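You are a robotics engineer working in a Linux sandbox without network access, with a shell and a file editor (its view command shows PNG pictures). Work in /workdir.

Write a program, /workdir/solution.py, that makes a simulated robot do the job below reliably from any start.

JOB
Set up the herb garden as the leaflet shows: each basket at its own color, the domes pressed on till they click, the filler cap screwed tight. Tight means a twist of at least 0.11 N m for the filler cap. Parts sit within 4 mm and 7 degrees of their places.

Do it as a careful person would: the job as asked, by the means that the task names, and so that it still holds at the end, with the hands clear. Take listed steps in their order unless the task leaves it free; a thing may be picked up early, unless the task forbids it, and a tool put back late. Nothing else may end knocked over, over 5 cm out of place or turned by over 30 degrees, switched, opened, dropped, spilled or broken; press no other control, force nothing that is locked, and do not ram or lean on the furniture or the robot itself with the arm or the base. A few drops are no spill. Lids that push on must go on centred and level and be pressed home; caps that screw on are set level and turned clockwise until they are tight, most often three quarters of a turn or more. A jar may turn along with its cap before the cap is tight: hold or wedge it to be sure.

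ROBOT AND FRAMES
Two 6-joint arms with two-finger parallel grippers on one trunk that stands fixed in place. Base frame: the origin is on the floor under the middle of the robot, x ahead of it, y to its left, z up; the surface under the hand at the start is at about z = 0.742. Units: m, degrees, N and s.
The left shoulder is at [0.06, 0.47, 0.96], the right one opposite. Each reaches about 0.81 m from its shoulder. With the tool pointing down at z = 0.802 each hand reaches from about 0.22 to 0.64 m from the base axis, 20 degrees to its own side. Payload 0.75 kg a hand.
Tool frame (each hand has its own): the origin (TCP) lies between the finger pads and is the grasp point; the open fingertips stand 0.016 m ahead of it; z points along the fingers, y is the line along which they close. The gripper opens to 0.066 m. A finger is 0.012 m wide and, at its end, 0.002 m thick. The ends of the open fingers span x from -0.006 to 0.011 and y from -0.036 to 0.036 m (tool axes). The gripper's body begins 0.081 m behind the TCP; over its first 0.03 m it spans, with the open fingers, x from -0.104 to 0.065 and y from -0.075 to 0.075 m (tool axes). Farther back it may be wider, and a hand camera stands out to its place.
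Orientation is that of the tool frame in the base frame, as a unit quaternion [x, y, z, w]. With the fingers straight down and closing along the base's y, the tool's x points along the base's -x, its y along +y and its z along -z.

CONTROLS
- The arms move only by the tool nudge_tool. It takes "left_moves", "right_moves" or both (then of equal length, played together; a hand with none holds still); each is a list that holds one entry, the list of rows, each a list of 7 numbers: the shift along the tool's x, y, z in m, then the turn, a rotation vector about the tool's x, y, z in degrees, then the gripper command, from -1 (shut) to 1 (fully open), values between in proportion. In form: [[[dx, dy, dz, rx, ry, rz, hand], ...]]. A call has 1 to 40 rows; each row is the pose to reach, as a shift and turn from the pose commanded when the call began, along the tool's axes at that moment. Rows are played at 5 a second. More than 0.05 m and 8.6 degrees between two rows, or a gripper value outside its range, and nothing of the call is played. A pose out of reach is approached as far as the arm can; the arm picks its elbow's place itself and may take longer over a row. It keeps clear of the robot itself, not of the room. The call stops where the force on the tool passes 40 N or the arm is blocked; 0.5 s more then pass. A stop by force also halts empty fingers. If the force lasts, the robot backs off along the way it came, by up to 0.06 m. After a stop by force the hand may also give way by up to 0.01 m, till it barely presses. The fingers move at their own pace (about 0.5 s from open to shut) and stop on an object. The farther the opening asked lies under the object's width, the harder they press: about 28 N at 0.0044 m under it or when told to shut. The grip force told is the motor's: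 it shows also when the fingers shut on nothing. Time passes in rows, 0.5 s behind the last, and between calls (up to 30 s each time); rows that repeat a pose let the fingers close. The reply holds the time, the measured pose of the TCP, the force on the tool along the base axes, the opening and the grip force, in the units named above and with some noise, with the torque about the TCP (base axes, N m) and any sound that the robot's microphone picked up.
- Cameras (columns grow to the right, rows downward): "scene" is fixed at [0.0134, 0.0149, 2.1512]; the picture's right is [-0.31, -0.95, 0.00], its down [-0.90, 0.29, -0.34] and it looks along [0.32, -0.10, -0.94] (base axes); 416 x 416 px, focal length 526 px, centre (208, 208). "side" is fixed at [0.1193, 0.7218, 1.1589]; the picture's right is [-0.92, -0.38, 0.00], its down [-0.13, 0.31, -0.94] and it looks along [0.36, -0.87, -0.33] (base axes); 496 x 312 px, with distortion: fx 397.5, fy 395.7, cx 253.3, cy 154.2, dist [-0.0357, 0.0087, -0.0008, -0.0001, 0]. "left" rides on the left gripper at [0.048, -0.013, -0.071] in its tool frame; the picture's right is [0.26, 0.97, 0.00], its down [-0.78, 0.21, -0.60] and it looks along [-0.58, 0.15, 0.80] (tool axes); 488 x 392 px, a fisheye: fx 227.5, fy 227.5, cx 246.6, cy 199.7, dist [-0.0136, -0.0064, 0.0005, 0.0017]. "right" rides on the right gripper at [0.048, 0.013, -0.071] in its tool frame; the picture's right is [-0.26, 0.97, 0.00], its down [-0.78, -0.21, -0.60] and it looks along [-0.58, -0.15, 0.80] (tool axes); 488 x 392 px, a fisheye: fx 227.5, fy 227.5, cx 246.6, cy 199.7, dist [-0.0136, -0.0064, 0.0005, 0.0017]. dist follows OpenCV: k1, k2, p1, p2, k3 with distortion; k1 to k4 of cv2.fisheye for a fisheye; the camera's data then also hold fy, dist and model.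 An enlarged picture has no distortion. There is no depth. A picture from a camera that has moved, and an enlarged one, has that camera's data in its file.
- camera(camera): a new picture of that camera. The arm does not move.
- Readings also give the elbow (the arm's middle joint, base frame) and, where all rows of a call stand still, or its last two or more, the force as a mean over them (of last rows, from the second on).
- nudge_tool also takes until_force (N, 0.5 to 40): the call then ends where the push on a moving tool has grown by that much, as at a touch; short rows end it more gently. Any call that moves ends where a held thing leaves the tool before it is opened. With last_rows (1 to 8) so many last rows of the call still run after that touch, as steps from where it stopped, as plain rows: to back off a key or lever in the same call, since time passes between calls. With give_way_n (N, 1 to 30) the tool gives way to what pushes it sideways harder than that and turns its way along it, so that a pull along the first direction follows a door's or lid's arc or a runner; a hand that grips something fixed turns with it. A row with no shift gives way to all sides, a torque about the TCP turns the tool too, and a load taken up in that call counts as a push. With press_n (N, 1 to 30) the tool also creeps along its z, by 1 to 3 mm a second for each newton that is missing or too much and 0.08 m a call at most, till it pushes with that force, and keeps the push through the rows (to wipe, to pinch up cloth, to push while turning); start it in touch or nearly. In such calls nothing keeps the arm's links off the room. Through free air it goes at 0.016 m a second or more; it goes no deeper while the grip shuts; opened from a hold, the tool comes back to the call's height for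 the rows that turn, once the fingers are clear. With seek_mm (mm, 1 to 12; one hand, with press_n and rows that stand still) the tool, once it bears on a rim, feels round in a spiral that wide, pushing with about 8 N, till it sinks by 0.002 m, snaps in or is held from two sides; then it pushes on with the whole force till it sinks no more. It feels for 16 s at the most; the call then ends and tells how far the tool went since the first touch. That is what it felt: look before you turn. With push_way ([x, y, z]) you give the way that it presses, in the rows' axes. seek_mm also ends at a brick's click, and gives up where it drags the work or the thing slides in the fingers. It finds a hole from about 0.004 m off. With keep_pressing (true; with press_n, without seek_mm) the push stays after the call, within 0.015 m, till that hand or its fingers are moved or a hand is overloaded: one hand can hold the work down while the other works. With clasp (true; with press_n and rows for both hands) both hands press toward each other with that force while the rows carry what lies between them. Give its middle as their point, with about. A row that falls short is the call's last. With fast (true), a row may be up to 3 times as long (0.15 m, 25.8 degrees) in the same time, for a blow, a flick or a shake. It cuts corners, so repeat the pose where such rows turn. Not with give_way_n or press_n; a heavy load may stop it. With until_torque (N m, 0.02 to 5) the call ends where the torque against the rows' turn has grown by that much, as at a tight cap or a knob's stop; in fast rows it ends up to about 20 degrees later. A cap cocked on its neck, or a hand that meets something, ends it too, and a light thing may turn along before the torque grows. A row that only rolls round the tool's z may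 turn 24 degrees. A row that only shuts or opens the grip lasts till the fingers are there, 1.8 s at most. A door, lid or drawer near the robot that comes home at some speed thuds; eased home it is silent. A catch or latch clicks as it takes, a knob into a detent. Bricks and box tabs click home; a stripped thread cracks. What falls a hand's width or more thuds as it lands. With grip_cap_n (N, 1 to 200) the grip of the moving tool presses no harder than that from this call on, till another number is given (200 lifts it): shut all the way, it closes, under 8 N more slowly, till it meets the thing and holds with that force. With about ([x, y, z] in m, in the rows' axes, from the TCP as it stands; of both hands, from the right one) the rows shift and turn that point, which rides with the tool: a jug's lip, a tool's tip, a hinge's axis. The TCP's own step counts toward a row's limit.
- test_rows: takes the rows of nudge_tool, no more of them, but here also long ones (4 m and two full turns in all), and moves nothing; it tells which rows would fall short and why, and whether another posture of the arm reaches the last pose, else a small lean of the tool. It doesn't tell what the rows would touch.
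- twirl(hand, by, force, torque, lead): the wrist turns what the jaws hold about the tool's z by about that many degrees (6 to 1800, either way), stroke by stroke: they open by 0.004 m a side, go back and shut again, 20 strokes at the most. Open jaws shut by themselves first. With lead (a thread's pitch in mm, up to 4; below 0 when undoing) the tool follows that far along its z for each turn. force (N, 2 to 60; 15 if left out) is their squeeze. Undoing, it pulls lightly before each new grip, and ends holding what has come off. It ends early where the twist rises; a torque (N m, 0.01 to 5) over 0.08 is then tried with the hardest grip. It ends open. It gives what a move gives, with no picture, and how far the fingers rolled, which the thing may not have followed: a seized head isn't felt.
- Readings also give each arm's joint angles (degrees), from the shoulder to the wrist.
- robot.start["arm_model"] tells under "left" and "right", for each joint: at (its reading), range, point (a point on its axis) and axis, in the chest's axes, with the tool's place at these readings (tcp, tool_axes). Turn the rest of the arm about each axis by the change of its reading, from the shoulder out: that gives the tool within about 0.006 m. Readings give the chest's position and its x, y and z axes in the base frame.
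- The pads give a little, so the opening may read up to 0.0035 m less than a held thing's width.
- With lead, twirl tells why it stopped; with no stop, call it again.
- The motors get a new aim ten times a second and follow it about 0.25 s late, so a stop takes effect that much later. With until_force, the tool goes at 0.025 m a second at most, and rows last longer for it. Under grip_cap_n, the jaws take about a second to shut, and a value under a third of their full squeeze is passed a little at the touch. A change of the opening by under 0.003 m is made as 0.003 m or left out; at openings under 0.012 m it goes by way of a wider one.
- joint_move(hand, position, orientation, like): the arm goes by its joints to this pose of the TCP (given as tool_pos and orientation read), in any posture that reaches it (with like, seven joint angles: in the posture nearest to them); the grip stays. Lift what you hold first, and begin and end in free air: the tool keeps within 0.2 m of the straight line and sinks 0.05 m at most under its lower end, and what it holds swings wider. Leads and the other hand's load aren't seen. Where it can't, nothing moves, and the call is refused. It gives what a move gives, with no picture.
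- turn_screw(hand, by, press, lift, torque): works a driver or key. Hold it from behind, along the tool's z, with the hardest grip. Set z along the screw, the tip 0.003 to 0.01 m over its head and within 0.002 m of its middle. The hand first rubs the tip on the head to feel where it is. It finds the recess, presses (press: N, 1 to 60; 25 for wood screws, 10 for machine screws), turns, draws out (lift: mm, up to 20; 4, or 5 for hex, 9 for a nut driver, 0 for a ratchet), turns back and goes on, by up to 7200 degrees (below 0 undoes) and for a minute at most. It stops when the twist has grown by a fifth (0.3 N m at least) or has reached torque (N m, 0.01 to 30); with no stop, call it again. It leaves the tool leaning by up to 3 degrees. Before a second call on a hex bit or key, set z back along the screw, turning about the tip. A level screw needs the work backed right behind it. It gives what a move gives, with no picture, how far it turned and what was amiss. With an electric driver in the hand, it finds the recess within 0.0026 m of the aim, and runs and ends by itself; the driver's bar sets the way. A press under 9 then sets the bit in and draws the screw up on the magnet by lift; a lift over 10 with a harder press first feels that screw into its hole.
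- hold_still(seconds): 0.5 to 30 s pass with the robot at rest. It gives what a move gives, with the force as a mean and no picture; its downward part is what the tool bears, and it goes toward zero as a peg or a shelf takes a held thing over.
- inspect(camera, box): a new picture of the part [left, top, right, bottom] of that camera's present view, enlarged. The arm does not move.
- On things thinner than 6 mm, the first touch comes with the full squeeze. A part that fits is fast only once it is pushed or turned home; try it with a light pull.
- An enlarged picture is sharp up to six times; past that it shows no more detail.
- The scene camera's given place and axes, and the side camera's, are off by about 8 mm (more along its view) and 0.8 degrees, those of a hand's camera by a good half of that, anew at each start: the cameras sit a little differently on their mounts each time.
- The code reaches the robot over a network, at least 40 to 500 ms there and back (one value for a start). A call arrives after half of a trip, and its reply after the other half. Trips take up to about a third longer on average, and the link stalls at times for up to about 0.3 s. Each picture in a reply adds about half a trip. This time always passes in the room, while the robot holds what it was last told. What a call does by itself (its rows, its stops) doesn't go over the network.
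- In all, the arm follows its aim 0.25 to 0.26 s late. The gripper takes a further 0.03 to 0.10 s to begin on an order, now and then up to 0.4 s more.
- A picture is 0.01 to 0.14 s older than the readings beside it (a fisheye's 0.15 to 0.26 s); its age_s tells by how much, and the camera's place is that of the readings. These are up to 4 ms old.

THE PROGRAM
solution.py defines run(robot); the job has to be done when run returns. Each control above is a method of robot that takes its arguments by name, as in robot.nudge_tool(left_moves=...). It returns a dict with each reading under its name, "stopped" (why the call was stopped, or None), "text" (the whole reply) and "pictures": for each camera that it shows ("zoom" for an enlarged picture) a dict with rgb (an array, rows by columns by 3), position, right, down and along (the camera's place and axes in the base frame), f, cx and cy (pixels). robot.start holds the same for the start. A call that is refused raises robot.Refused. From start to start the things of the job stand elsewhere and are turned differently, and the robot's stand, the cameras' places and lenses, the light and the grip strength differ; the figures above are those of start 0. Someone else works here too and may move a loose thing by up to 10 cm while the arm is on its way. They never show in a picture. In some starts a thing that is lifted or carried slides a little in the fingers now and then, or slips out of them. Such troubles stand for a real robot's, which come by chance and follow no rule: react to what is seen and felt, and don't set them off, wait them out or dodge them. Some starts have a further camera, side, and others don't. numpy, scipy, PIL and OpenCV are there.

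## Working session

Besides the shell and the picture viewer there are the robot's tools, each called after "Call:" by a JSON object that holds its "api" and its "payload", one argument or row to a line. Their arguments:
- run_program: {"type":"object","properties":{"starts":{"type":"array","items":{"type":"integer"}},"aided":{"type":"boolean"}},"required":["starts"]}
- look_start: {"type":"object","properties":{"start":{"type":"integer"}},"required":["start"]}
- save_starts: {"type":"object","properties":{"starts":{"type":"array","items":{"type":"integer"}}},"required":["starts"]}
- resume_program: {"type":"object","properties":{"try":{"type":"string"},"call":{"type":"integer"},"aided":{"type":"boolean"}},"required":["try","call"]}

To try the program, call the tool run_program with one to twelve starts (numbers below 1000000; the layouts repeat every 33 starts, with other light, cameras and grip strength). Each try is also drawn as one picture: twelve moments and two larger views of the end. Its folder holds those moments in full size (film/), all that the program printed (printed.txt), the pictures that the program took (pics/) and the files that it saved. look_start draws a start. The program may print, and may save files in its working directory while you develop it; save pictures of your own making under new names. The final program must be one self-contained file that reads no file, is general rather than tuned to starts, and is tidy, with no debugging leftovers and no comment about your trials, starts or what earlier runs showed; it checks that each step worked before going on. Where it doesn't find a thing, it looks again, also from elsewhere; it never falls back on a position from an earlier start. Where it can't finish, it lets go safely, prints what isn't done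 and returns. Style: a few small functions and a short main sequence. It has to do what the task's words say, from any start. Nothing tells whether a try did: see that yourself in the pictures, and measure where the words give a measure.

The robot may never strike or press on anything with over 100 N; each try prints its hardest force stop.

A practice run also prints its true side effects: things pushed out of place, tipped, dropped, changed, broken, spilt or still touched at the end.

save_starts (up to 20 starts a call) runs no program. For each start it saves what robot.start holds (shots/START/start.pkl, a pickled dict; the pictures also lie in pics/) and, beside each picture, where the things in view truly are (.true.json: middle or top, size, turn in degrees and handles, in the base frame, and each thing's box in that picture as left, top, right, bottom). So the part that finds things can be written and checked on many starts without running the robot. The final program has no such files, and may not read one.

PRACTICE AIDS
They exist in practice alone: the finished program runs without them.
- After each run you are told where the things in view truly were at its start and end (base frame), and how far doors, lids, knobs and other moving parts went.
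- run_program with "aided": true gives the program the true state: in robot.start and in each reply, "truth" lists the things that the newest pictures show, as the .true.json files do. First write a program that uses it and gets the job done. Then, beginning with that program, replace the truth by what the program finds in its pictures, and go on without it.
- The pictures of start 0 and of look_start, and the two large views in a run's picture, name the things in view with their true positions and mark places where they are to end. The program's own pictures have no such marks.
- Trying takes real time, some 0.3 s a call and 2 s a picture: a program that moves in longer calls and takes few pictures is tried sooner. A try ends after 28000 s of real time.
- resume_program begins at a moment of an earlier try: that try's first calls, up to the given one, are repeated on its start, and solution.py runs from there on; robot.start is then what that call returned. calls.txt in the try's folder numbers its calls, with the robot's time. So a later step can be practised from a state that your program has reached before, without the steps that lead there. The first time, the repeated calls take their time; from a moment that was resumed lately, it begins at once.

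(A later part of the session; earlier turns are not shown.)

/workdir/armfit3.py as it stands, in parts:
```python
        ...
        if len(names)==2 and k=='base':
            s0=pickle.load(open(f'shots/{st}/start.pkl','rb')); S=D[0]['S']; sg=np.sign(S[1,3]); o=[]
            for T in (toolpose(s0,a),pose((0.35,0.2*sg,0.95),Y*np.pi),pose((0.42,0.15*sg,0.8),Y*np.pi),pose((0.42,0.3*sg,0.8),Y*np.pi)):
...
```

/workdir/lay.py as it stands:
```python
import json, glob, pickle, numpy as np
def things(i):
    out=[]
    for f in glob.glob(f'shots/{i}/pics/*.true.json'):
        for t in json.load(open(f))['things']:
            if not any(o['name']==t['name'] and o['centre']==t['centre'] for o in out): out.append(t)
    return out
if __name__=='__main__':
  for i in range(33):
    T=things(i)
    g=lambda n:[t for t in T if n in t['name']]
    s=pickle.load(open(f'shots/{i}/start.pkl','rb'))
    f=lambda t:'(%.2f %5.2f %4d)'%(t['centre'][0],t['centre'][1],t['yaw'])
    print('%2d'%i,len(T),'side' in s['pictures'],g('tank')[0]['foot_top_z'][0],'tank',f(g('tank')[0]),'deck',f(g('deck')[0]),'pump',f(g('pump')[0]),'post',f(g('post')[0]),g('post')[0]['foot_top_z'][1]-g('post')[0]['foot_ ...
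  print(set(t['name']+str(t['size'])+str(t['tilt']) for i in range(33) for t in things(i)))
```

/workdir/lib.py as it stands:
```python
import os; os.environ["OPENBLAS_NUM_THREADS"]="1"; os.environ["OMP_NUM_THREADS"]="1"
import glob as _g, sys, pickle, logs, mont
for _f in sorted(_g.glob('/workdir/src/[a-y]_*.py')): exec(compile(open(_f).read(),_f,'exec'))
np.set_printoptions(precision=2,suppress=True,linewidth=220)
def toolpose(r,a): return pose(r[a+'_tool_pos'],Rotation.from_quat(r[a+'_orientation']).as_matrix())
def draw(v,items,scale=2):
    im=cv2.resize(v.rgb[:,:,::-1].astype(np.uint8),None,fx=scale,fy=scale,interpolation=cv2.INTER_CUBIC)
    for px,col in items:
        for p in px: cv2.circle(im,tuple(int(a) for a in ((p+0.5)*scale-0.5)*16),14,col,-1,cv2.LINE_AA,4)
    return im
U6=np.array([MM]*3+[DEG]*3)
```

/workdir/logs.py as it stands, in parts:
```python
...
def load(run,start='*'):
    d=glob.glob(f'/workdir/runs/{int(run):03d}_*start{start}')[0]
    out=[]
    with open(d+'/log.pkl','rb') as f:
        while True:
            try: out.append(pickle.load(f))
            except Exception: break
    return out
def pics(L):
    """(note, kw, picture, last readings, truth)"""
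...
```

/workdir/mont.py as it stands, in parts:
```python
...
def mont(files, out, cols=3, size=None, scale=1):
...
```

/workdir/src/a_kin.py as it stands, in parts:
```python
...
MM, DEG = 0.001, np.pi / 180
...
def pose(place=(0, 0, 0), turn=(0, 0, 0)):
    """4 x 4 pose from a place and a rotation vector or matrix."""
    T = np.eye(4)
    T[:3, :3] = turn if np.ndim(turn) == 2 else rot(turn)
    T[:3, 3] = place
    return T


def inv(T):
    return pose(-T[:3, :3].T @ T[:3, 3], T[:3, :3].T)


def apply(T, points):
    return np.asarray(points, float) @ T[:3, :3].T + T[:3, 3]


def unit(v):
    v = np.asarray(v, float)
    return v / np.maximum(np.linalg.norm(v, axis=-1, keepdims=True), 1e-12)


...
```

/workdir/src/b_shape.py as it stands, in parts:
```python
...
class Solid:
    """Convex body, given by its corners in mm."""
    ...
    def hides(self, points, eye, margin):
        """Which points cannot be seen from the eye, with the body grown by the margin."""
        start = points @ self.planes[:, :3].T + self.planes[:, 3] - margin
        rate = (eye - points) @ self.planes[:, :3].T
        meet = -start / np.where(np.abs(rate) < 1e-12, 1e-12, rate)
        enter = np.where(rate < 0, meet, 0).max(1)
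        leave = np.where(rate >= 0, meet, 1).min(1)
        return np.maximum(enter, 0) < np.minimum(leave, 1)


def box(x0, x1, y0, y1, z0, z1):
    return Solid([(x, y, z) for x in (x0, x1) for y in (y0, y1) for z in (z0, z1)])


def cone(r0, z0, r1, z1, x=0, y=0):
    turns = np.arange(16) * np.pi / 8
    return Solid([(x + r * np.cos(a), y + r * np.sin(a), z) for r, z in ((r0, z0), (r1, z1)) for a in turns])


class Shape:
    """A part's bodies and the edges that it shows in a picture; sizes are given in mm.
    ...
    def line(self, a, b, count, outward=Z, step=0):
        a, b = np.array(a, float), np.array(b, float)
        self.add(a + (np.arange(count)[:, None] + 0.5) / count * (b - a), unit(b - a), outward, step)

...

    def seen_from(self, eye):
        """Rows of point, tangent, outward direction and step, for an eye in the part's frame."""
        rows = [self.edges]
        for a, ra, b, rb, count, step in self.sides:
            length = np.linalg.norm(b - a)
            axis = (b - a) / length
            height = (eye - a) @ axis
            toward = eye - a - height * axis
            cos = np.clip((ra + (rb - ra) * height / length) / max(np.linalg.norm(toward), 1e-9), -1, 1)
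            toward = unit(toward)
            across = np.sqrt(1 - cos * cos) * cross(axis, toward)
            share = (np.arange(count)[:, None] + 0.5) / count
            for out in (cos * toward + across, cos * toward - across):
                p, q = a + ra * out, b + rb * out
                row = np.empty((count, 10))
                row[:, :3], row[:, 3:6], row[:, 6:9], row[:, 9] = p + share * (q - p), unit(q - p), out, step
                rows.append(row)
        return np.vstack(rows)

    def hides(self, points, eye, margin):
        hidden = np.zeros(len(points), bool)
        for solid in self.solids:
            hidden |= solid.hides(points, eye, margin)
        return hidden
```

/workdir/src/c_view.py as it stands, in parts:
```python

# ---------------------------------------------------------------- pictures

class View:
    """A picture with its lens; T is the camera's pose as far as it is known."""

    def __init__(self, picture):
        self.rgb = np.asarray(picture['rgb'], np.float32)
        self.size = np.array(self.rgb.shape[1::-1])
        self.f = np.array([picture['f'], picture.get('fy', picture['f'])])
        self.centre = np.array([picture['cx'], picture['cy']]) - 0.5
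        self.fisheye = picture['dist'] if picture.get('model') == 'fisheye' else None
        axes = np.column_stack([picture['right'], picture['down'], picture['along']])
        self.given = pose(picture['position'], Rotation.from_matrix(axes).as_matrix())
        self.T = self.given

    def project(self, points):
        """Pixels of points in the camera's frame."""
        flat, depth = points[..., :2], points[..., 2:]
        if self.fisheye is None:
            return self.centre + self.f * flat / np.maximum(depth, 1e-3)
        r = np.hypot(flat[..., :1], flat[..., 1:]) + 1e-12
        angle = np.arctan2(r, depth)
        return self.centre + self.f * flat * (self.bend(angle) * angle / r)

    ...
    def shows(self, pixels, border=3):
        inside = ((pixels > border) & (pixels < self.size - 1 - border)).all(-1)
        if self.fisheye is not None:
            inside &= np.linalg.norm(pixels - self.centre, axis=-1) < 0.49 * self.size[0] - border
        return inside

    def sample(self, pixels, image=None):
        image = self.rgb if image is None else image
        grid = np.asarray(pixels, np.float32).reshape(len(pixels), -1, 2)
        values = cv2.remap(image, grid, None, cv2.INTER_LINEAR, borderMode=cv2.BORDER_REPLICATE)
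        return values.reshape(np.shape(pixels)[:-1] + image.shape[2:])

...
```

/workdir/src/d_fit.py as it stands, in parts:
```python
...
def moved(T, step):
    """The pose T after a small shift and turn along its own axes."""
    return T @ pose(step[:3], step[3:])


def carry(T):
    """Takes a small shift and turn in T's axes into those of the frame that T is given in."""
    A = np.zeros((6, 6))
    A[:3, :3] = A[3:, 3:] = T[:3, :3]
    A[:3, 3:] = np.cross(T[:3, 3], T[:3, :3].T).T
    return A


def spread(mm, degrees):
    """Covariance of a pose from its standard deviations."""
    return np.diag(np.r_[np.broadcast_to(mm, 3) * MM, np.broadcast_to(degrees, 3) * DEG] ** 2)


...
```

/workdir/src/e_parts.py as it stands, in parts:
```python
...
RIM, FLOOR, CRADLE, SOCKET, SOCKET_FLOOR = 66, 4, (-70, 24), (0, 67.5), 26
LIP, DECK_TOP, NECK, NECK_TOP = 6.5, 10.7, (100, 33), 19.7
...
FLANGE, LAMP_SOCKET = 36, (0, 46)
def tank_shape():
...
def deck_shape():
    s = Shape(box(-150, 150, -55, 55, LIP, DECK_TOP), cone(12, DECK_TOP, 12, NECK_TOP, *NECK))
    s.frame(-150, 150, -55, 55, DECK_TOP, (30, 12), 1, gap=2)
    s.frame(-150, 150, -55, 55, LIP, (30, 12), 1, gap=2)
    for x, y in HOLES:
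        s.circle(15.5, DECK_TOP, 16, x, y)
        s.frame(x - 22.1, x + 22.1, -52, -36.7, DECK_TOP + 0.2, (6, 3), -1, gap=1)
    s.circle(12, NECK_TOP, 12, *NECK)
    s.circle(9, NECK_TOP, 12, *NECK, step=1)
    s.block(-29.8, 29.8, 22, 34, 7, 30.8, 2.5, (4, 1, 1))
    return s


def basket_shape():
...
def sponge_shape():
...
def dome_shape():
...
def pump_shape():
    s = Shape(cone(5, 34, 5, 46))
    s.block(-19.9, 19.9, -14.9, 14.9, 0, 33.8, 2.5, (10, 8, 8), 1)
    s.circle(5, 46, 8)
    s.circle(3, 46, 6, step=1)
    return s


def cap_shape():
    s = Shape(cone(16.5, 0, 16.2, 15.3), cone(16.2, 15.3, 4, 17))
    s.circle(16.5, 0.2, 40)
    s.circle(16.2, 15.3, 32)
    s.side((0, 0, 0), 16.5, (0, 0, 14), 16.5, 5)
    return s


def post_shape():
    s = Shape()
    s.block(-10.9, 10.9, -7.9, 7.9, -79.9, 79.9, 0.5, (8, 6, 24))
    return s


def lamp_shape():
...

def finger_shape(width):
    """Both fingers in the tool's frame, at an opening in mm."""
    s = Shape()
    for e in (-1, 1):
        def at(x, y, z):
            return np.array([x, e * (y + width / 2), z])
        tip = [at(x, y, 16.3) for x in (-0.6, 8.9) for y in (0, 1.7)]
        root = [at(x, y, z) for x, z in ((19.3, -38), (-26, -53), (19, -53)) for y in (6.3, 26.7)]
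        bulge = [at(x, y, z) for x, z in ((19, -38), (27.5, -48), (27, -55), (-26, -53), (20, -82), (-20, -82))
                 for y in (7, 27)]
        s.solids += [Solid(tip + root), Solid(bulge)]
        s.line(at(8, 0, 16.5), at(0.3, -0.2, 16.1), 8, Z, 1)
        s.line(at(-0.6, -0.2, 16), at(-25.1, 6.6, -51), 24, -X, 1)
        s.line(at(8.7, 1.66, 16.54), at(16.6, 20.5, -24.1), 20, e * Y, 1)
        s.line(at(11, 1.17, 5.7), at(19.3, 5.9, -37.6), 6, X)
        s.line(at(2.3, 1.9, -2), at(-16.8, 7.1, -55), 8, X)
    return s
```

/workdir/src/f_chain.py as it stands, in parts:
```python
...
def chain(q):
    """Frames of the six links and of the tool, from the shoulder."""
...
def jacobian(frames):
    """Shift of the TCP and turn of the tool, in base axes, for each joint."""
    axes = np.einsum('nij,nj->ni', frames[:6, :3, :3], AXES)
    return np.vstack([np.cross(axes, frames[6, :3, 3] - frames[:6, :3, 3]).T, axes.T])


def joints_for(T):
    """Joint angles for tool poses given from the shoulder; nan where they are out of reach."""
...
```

View /workdir/v/a.png

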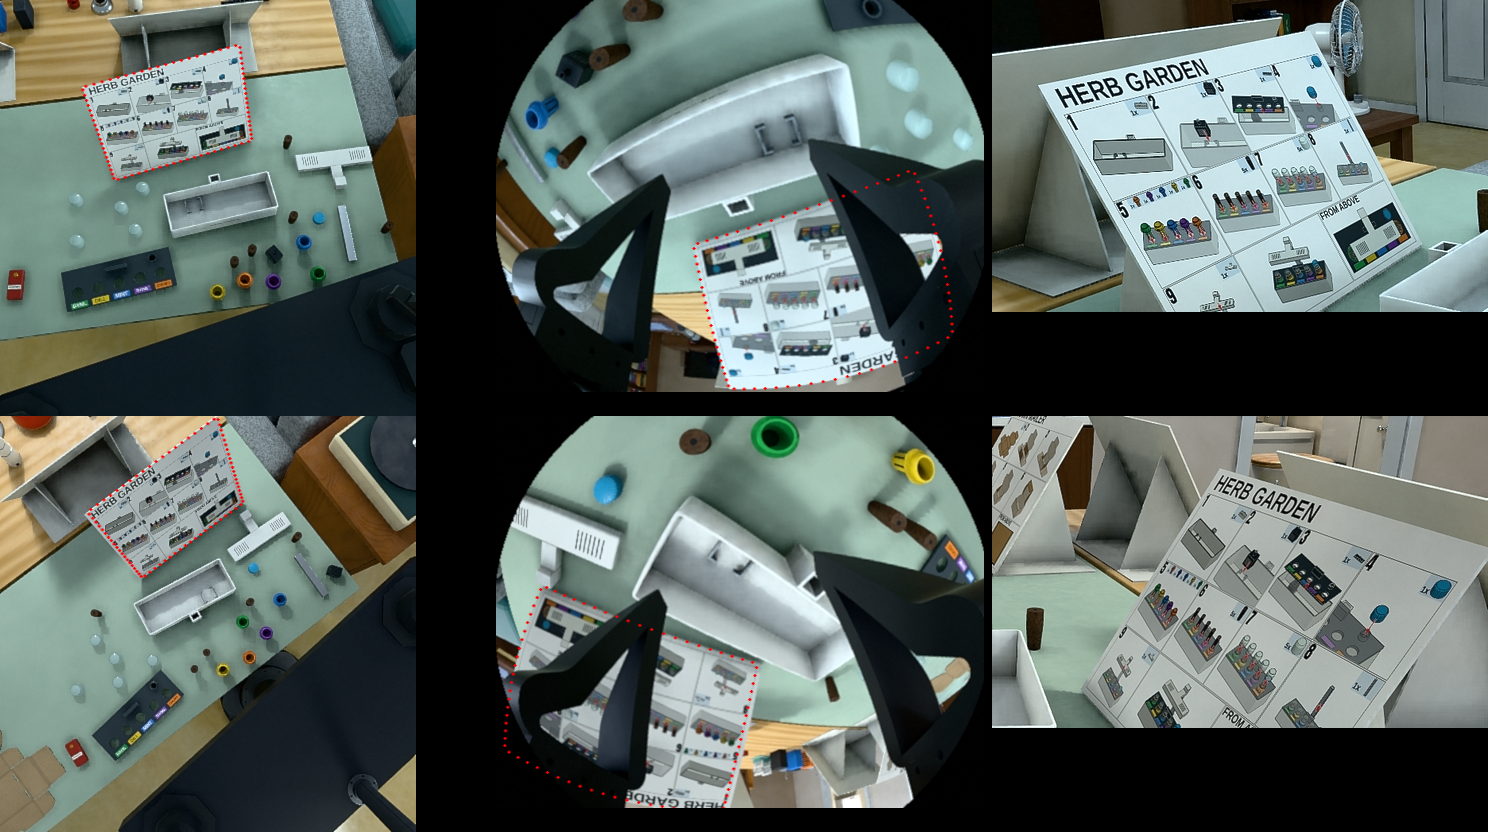

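```bash
cd /workdir && python3 - <<'E'
s=open('src/e_parts.py').read()
s=s.replace('''def finger_shape(width):''','''def leaflet_shape():
    s = Shape(Solid([(x, y, z) for x in (-210, 210) for y, z in ((0, 0), (0, 4), (150.5, 265), (150.5, 0))]))
    s.line((-210, 0, 3), (210, 0, 3), 30, -Y)
    s.line((-210, 150.5, 265), (210, 150.5, 265), 30, Y)
    for e in (-1, 1):
        s.line((e * 210, 0, 4), (e * 210, 150.5, 265), 20, e * X)
    return s


def finger_shape(width):''')
s=s.replace("cone(12, DECK_TOP, 12, NECK_TOP, *NECK))","cone(12, DECK_TOP, 12, NECK_TOP, *NECK),\n              box(-145, 145, -50, 50, 0, LIP))")
s+='''

def gripper_shape(width):
    """Fingers, rail, camera, side block and wrist."""
    return Shape(*finger_shape(width).solids, box(-25, 25, -75, 75, -105, -81), box(38, 65, -25, 25, -90, -67),
                 box(-104, -50, -24, 24, -150, -97), box(-34, 34, -40, 40, -220, -105))


def turns(count):
    return [pose(turn=Z * 2 * np.pi * k / count) for k in range(count)]


class Grip:
    """A way to hold a part: the tool's pose in the part's frame, with the fingertips at a point in mm."""

    def __init__(self, point, width, heading, tilt, cost):
        self.T = pose(np.array(point) * MM, Z * heading * DEG) @ pose(turn=Y * (180 - tilt) * DEG) @ pose(-TIP)
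        self.width, self.cost = width * MM, cost


def grips(point, width, headings=(0,), tilts=range(-40, 51, 10), cost=0):
    return [Grip(point, width, heading, tilt, cost) for heading in headings for tilt in tilts]


class Kind:
    """What is known of a sort of part: alike are the turns that leave it the same, squeeze its grip
    force in N, and depth how far it goes into its seat, in mm."""

    def __init__(self, shape, alike, ways=(), squeeze=28, depth=0, rest=(0, 0, 0)):
        self.shape, self.alike, self.grips = shape, np.array(alike), ways
        self.squeeze, self.depth, self.round = squeeze, depth * MM, len(alike) > 4
        self.rest = self.lying(rest)

    def lying(self, turn):
        """The part's pose on the table after this turn."""
        return pose(-Z * apply(pose(turn=turn), self.shape.corners())[:, 2].min(), turn)


TIP = np.array([4.2, 0, 15]) * MM
ROUND = turns(24)
LEAFLET, TANK = Kind(leaflet_shape(), turns(1)), Kind(tank_shape(), turns(1))
PUMP = Kind(pump_shape(), turns(2), grips((0, 0, 24), 40, (90,)) + grips((0, 0, 24), 30), depth=10)
DECK = Kind(deck_shape(), turns(1), grips((0, 28, 19), 12, (0, 180)), depth=LIP)
CAP = Kind(cap_shape(), ROUND, grips((0, 0, 8), 33), depth=3)
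BASKET = Kind(basket_shape(), ROUND, grips((0, 0, 45), 31), squeeze=15, depth=FLANGE)
SPONGE = Kind(sponge_shape(), ROUND, grips((0, 0, 49), 24), squeeze=6, depth=42)
DOME = Kind(dome_shape(), ROUND, grips((0, 0, 14), 37.5), squeeze=10, depth=11)
POST = Kind(post_shape(), [T @ U for T in turns(2) for U in (pose(), pose(turn=X * np.pi))],
            grips((0, 0, 20), 22, (90,), range(-70, -29, 10)), depth=RIM - SOCKET_FLOOR, rest=X * np.pi / 2)
LAMP = Kind(lamp_shape(), turns(1), grips((0, 2, 8), 30, (90, -90)) + grips((0, 20, 8), 30, (90, -90), cost=1)
            + grips((30, -35.5, 8), 46, (0, 180), cost=2) + grips((-30, -35.5, 8), 46, (0, 180), cost=2), depth=25)
'''
open('src/e_parts.py','w').write(s)
s=open('src/b_shape.py').read()
s=s.replace('''        """Which points cannot be seen from the eye, with the body grown by the margin."""
''','''        """Which points cannot be seen from the eye, with the body grown by the margin."""
        sight = self.middle - eye
        if sight @ sight - (unit(points - eye) @ sight).max(initial=0) ** 2 > (self.radius + margin) ** 2:
            return False
''')
s=s.replace('''    def seen_from(self, eye):''','''    def corners(self):
        return np.vstack([solid.corners for solid in self.solids])

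    def seen_from(self, eye):''')
open('src/b_shape.py','w').write(s)
s=open('src/c_view.py').read()
s=s.replace('''    """A picture with its lens; T is the camera's pose as far as it is known."""''','''    """A picture with its lens and the camera's pose as the robot gives it."""''').replace("        self.T = self.given\n","")
open('src/c_view.py','w').write(s)
E
cat > src/g_belief.py <<'E'


# ---------------------------------------------------------------- where things are

class Belief:
    """Kalman filter over the poses of the parts, the cameras' mounts and the arms' errors."""

    def __init__(self):
        self.frames, self.cov = [], np.zeros((0, 0))

    def enter(self, frame):
        self.frames.append(frame)
        self.cov = np.pad(self.cov, (0, 6))
        return slice(len(self.cov) - 6, len(self.cov))

    def update(self, H, info, pull):
        gain = self.cov @ H.T @ np.linalg.inv(np.eye(len(H)) + info @ H @ self.cov @ H.T)
        self.cov -= gain @ info @ H @ self.cov
        self.cov = (self.cov + self.cov.T) / 2
        step = gain @ pull
        for frame in self.frames:
            frame.shift(step[frame.slot])


class Frame:
    """An uncertain pose within a parent frame."""

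    def __init__(self, belief, parent, local, cov):
        self.belief, self.slot = belief, belief.enter(self)
        self.put(parent, local, cov)

    def put(self, parent, local, cov, keep=0.0):
        """Sets the pose anew, keeping only a share of what was known of it."""
        self.parent, self.local = parent, local
        self.belief.cov[self.slot] *= keep
        self.belief.cov[:, self.slot] *= keep
        self.loosen((1 - keep ** 2) * cov)

    def loosen(self, cov):
        self.belief.cov[self.slot, self.slot] += cov

    def shift(self, step):
        self.local = moved(self.local, step)

    @property
    def T(self):
        return self.parent.T @ self.local if self.parent else self.local

    def motion(self):
        return carry(self.T)

    def slope(self):
        """How the frame moves in the base frame with each unknown of the filter."""
        H = self.parent.slope() if self.parent else np.zeros((6, len(self.belief.cov)))
        H[:, self.slot] = self.motion()
        return H


class Joints(Frame):
    """The tool's pose from the shoulder. Its unknowns are the joints' zero errors, which leave the TCP
    in place at the home posture."""

    HOME = joints_for(pose((0.13, 0, -0.17), Y * np.pi))

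    def __init__(self, belief, shoulder):
        super().__init__(belief, shoulder, pose(), np.diag(np.radians([0.9, 0.4, 0.4, 2.4, 2.4, 3.2]) ** 2))
        self.read, self.zero = self.HOME, np.zeros(6)
        self.shift(0)

    def shift(self, step):
        self.zero = self.zero + step
        self.origin = pose((chain(self.HOME) - chain(self.HOME + self.zero))[6, :3, 3])
        self.local = self.origin @ chain(self.read + self.zero)[6]

    def motion(self):
        J = jacobian(chain(self.read + self.zero))
        J[:3] -= jacobian(chain(self.HOME + self.zero))[:3]
        return carry(pose(self.T[:3, 3])) @ J


def level(T, mm, degrees):
    """A spread given along the base's axes, in the axes of the pose T."""
    A = carry(pose(turn=T[:3, :3].T))
    return A @ spread(mm, degrees) @ A.T


class Part(Frame):
    """A thing of the kit; it has no parent while it is not known where it is."""

    def __init__(self, belief, name, kind, colour):
        super().__init__(belief, None, pose(), spread(0, 0))
        self.name, self.kind, self.colour = name, kind, colour

    def attach(self, parent, mm, degrees, T=None):
        T = self.T if T is None else T
        self.put(parent, inv(parent.T) @ T, level(T, mm, degrees))

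    def slide(self, mm, degrees):
        """Allows for the part having slid on what it stands on."""
        self.loosen(level(self.T, (mm, mm, 0), (0, 0, degrees)))


class Camera(Frame):
    def __init__(self, robot, name, belief, parent, local, cov):
        super().__init__(belief, parent, local, cov)
        self.robot, self.name, self.fingers = robot, name, Shape()

    def shoot(self):
        self.whole = View(self.robot.camera(camera=self.name)['pictures'][self.name], self)
        return self.whole

    def zoom(self, middle, half):
        """An enlarged picture of a square of the last whole one."""
        size = self.whole.size
        half = np.clip(half, size[0] / 12, size.min() / 2)
        middle = np.clip(middle, half, size - half)
        reply = self.robot.inspect(camera=self.name, box=np.r_[middle - half, middle + half].astype(int).tolist())
        return View(reply['pictures']['zoom'], self, self.whole)

    def zoom_on(self, points):
        pixels = self.whole.pixels(points)
        return self.zoom((pixels.max(0) + pixels.min(0)) / 2, 0.5 * np.ptp(pixels, axis=0).max() + 10)
E
python3 - <<'E'
s=open('/workdir/src/c_view.py').read()
s=s.replace("def __init__(self, picture):","def __init__(self, picture, camera, whole=None):")
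s=s.replace('''Rotation.from_matrix(axes).as_matrix())
''','''Rotation.from_matrix(axes).as_matrix())
        self.camera, self.aim = camera, inv((whole or self).given) @ self.given

    @property
    def T(self):
        return self.camera.T @ self.aim

    def pixels(self, points):
        """Pixels of points in the base frame."""
        return self.project(apply(inv(self.T), points))
''')
open('/workdir/src/c_view.py','w').write(s)
E
cat > src/h_map.py <<'E'


# ---------------------------------------------------------------- finding things by colour

# Red and blue against green, and brightness, as logarithms against the table's colour: means, then spreads.
COLOURS = {'table': (0, 0, -0.05, 0.025, 0.022, 0.35), 'white': (0.09, 0.085, 0.1, 0.028, 0.028, 0.35),
           'grey': (0.06, 0.13, -0.15, 0.04, 0.045, 0.25), 'clear': (-0.03, 0.07, 0.15, 0.025, 0.022, 0.25),
           'dark': (-0.04, 0.16, -1.2, 0.11, 0.1, 0.35), 'brown': (0.41, -0.3, -1.2, 0.12, 0.2, 0.4),
           'green': (-1.2, -0.65, -0.6, 0.4, 0.22, 0.5), 'yellow': (0.28, -1.4, -0.2, 0.08, 0.4, 0.5),
           'blue': (-1.0, 0.45, -0.5, 0.35, 0.15, 0.5), 'purple': (0.87, 1.15, -1.5, 0.3, 0.35, 0.7),
           'orange': (0.76, -1.15, -0.6, 0.14, 0.35, 0.5)}
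CELL, CORNER, CELLS = 2 * MM, np.array([0.1, -0.85]), np.array([500, 800])
BASE_PLATE = Shape(box(-200, 186, -650, 650, 790, 835))


def colours_of(rgb, table):
    """The colour's name for each pixel, or '' where none fits."""
    light = np.log(rgb + 8) - np.log(table + 8)
    values = np.stack([light[..., 0] - light[..., 1], light[..., 2] - light[..., 1], light[..., 1]], -1)
    costs = np.array([(((values - c[:3]) / c[3:]) ** 2).sum(-1) for c in np.float32(list(COLOURS.values()))])
    return {name: (cost < costs.min(0) + 3) & (cost <= costs[0]) & (cost < 14) for name, cost in zip(COLOURS, costs)}


class TableMap:
    """Pictures of one camera, thrown onto the table's plane and sorted by colour."""

    def __init__(self, views, table):
        self.eye, camera = apply(inv(table.T), views[0].T[:3, 3]), views[0].camera
        flat = CORNER + CELL * np.indices(CELLS).transpose(1, 2, 0)
        points = apply(table.T, np.dstack([flat, 0 * flat[..., 0]]))
        rgb, self.seen = np.zeros(points.shape, np.float32), np.zeros(CELLS, bool)
        for view in views:
            pixels = view.pixels(points)
            shown = view.shows(pixels, 1)
            rgb[shown], self.seen = view.sample(pixels)[shown], self.seen | shown
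        if camera.parent:
            local = apply(inv(camera.parent.T), points[self.seen])
            self.seen[self.seen] = ~camera.fingers.hides(local, camera.local[:3, 3], 1.5 * MM)
        self.seen &= ~self.shadow(BASE_PLATE, inv(table.T))
        rgb = cv2.GaussianBlur(rgb, (0, 0), 0.8)
        middle = self.seen & (np.abs(flat - (0.47, 0)) < (0.2, 0.45)).all(2)
        top = middle & (rgb[..., 1] >= np.percentile(rgb[middle, 1], 30))
        for _ in range(2):
            self.colours = colours_of(rgb, np.median(rgb[top] / rgb[top, 1:2], 0) * np.median(rgb[top, 1]))
            top = self.colours['table'] & middle

    def cells(self, points):
        """Where points above the table appear in the map."""
        scale = self.eye[2] / np.maximum(self.eye[2] - points[..., 2:], 0.02)
        return (self.eye[:2] + scale * (points[..., :2] - self.eye[:2]) - CORNER) / CELL

    def shadow(self, shape, T, low=(0, 0), size=CELLS):
        mask = np.zeros(size, np.uint8)
        for solid in shape.solids:
            corners = (self.cells(apply(T, solid.corners)) - low)[:, ::-1]
            cv2.fillConvexPoly(mask, cv2.convexHull(np.int32(8 * corners)), 1, shift=3)
        return mask > 0

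    def match(self, shape, T, marks, reach):
        """How well the part's shadow fits the marks near the pose T, and the pose where it fits best."""
        cells = self.cells(apply(T, shape.corners()))
        low, size = np.int32(cells.min(0)) - 4, np.int32(np.ptp(cells, axis=0)) + 10
        inside = np.float32(self.shadow(shape, T, low, size))
        ring = cv2.dilate(inside, np.ones((7, 7))) - inside
        window = cv2.warpAffine(marks, np.float32([[1, 0, reach - low[1]], [0, 1, reach - low[0]]]),
                                tuple(size[::-1] + 2 * reach))
        scores = (cv2.matchTemplate(window, inside / inside.sum(), cv2.TM_CCORR)
                  - cv2.matchTemplate(np.maximum(window, 0), ring / ring.sum(), cv2.TM_CCORR))
        step = np.array(np.unravel_index(scores.argmax(), scores.shape)) - reach
        return scores.max(), pose(np.r_[step * CELL, 0]) @ T

    def candidates(self, part, others, rests):
        """Scores and poses on the table at which the part may be, the best first."""
        free = np.uint8(self.seen)
        for other in others:
            free[self.shadow(other.kind.shape, other.T_table)] = 0
        free, own = cv2.erode(free, np.ones((3, 3))), self.colours[part.colour]
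        marks = np.float32(free * np.where(own, 1, np.where(self.colours['table'], -1, -0.3)))
        blobs = cv2.morphologyEx(free * own, cv2.MORPH_CLOSE, np.ones((3, 3)))
        _, _, stats, middles = cv2.connectedComponentsWithStats(cv2.morphologyEx(blobs, cv2.MORPH_OPEN, np.ones((3, 3))))
        shape, found = part.kind.shape, []
        area = self.shadow(shape, pose((0.45, 0, 0)) @ part.kind.rest).sum()
        for stat, middle in zip(stats[1:], middles[1:]):
            if 0.25 * area < stat[4] < 10 * area:
                reach = int(max(stat[2:4]) / 3 + 4)
                for rest in rests:
                    upright = part.kind.round and abs(rest[2, 2]) > 0.9
                    tries = [self.match(shape, self.centred(shape, T @ rest, middle[::-1]), marks, reach)
                             for T in turns(1 if upright else 48)]
                    for i, (score, T) in enumerate(tries):
                        if score >= max(0.15, tries[i - 1][0], tries[(i + 1) % len(tries)][0]):
                            found.append(self.match(shape, T, marks, reach))
        return sorted(found, key=lambda pair: -pair[0])

    def centred(self, shape, T, cell):
        for _ in range(4):
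            cells = self.cells(apply(T, shape.corners()))
            T = pose(np.r_[0.9 * CELL * (cell - (cells.max(0) + cells.min(0)) / 2), 0]) @ T
        return T
E
sed -i 's/other.T_table/inv(self.table.T) @ other.T/; s/self.eye, camera = apply(inv(table.T), views\[0\].T\[:3, 3\]), views\[0\].camera/self.table, self.eye, camera = table, apply(inv(table.T), views[0].T[:3, 3]), views[0].camera/' src/h_map.py
cat > t.py <<'E'
from lib import *
import lay,time
ims=[]
COL=dict(table=(120,160,120),white=(255,255,255),grey=(200,150,150),clear=(255,255,0),dark=(60,60,60),brown=(20,60,120),green=(0,200,0),yellow=(0,255,255),blue=(255,80,0),purple=(200,0,160),orange=(0,140,255))
for st in (0,5,8,2,1,9,11,26):
    p=logs.pics(logs.load(6,st))[0][2] if st in (0,5,8,2) else pickle.load(open(f'shots/{st}/start.pkl','rb'))['pictures']['scene']
    B=Belief(); table=Frame(B,None,pose((0,0,.74)),spread((0,0,8),0)); cam=Camera(None,'scene',B,None,View(p,None).given,spread(8,.8)); t0=time.time(); m=TableMap([View(p,cam)],table); t1=time.time()
    im=np.zeros((*CELLS,3),np.uint8)
    for k in ('table','grey','white','clear','dark','brown','green','yellow','blue','purple','orange'): im[m.colours[k]&m.seen]=COL[k]
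    parts=[Part(B,*a) for a in [('leaflet',LEAFLET,'white'),('tank',TANK,'white'),('deck',DECK,'dark'),('lamp',LAMP,'white'),('post',POST,'grey')]+[(c,BASKET,c) for c in 'green yellow blue purple orange'.split()]+[('cap',CAP,'blue'),('pump',PUMP,'dark')]+[('sp',SPONGE,'brown')]*5+[('dome',DOME,'clear')]*5]; o=[]
    for q in parts:
        c=m.candidates(q,[a for a in parts if a.parent],[q.kind.rest]); o.append(q.name[:4]+' '+'/'.join('%d'%(100*a[0]) for a in c[:2]))
        if c: q.put(table,c[0][1],spread(1,1)); cv2.drawContours(im,cv2.findContours(np.uint8(m.shadow(q.kind.shape,q.local)),0,1)[0],-1,(0,0,255),1)
    print(st,'%.1f %.1f'%(t1-t0,time.time()-t1),*o); ims.append(im[::-1,::-1].copy())
mont.mont(ims,'v/a.png',3,scale=.75)
E
python3 t.py
```

```text
0 0.3 3.7 leaf 51/49 tank 62/61 deck 73/73 lamp 70/44 post 72/72 gree 83 yell 88/35 blue 70/62 purp 93/21 oran 75/25 cap 85/48 pump 59/59 sp 67/60 sp 60/59 sp 59/56 sp 56/41 sp 41/41 dome 69/64 dome 64/60 dome 60/57 dome 57/52 dome 52
5 0.3 2.6 leaf 46/30 tank 64/60 deck 63/63 lamp 72/44 post 67/67 gree 75 yell 80/36 blue 82/66 purp 91 oran 69/37 cap 83 pump 66/66 sp 89/80 sp 80/79 sp 79/68 sp 68/63 sp 63/61 dome 82/78 dome 78/78 dome 78/77 dome 77/73 dome 73
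8 0.3 4.5 leaf 40/39 tank 74/70 deck 63/63 lamp 74/37 post 77/77 gree 78 yell 73/36 blue 76/75 purp 93 oran 60 cap 38 pump 74/74 sp 69/60 sp 60/56 sp 56/50 sp 50/48 sp 48/35 dome 60/59 dome 59/53 dome 53/49 dome 49/48 dome 48
2 0.3 3.0 leaf 55/41 tank 87/83 deck 44/44 lamp 68/40 post 64/64 gree 80/20 yell 86/35 blue 69/52 purp 94 oran 68/39 cap 93 pump 64/64 sp 84/82 sp 82/80 sp 80/71 sp 71/59 sp 59/58 dome  dome  dome  dome  dome 
1 0.3 2.3 leaf 50/38 tank 93/89 deck 60/60 lamp 68/37 post 61/61 gree 85 yell 73/42 blue 82/66 purp 91 oran 71/23 cap 80/24 pump 54/54 sp 94/87 sp 87/76 sp 76/74 sp 73/60 sp 60/48 dome 46/46 dome 46/46 dome 46/45 dome 45/42 dome 42
9 0.3 3.3 leaf 43/33 tank 63/62 deck 44/44 lamp 45/38 post 61/61 gree 80 yell 79/46 blue 60/31 purp 87/21 oran 57/23 cap 48 pump 54/54 sp 85/84 sp 84/70 sp 70/58 sp 58/50 sp 50/48 dome 35/35 dome 35/26 dome 26 dome  dome 
11 0.3 3.0 leaf 54/42 tank 52/49 deck 43/43 lamp 66/50 post 72/72 gree 91 yell 76/58 blue 83/66 purp 76/20 oran 53/23 cap 82/22 pump 66/66 sp 61/59 sp 59/56 sp 56/54 sp 54/53 sp 53/52 dome 73/72 dome 72/69 dome 69/58 dome 58/20 dome 20/17
26 0.3 2.5 leaf 49/32 tank 66/59 deck 49/49 lamp 75/40 post 72/72 gree 76 yell 57/46 blue 81/62 purp 92 oran 72 cap 81/50 pump 84/84 sp 76/76 sp 76/69 sp 69/62 sp 62/61 sp 61 dome 89/88 dome 88/86 dome 86/86 dome 86/85 dome 85/37
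```

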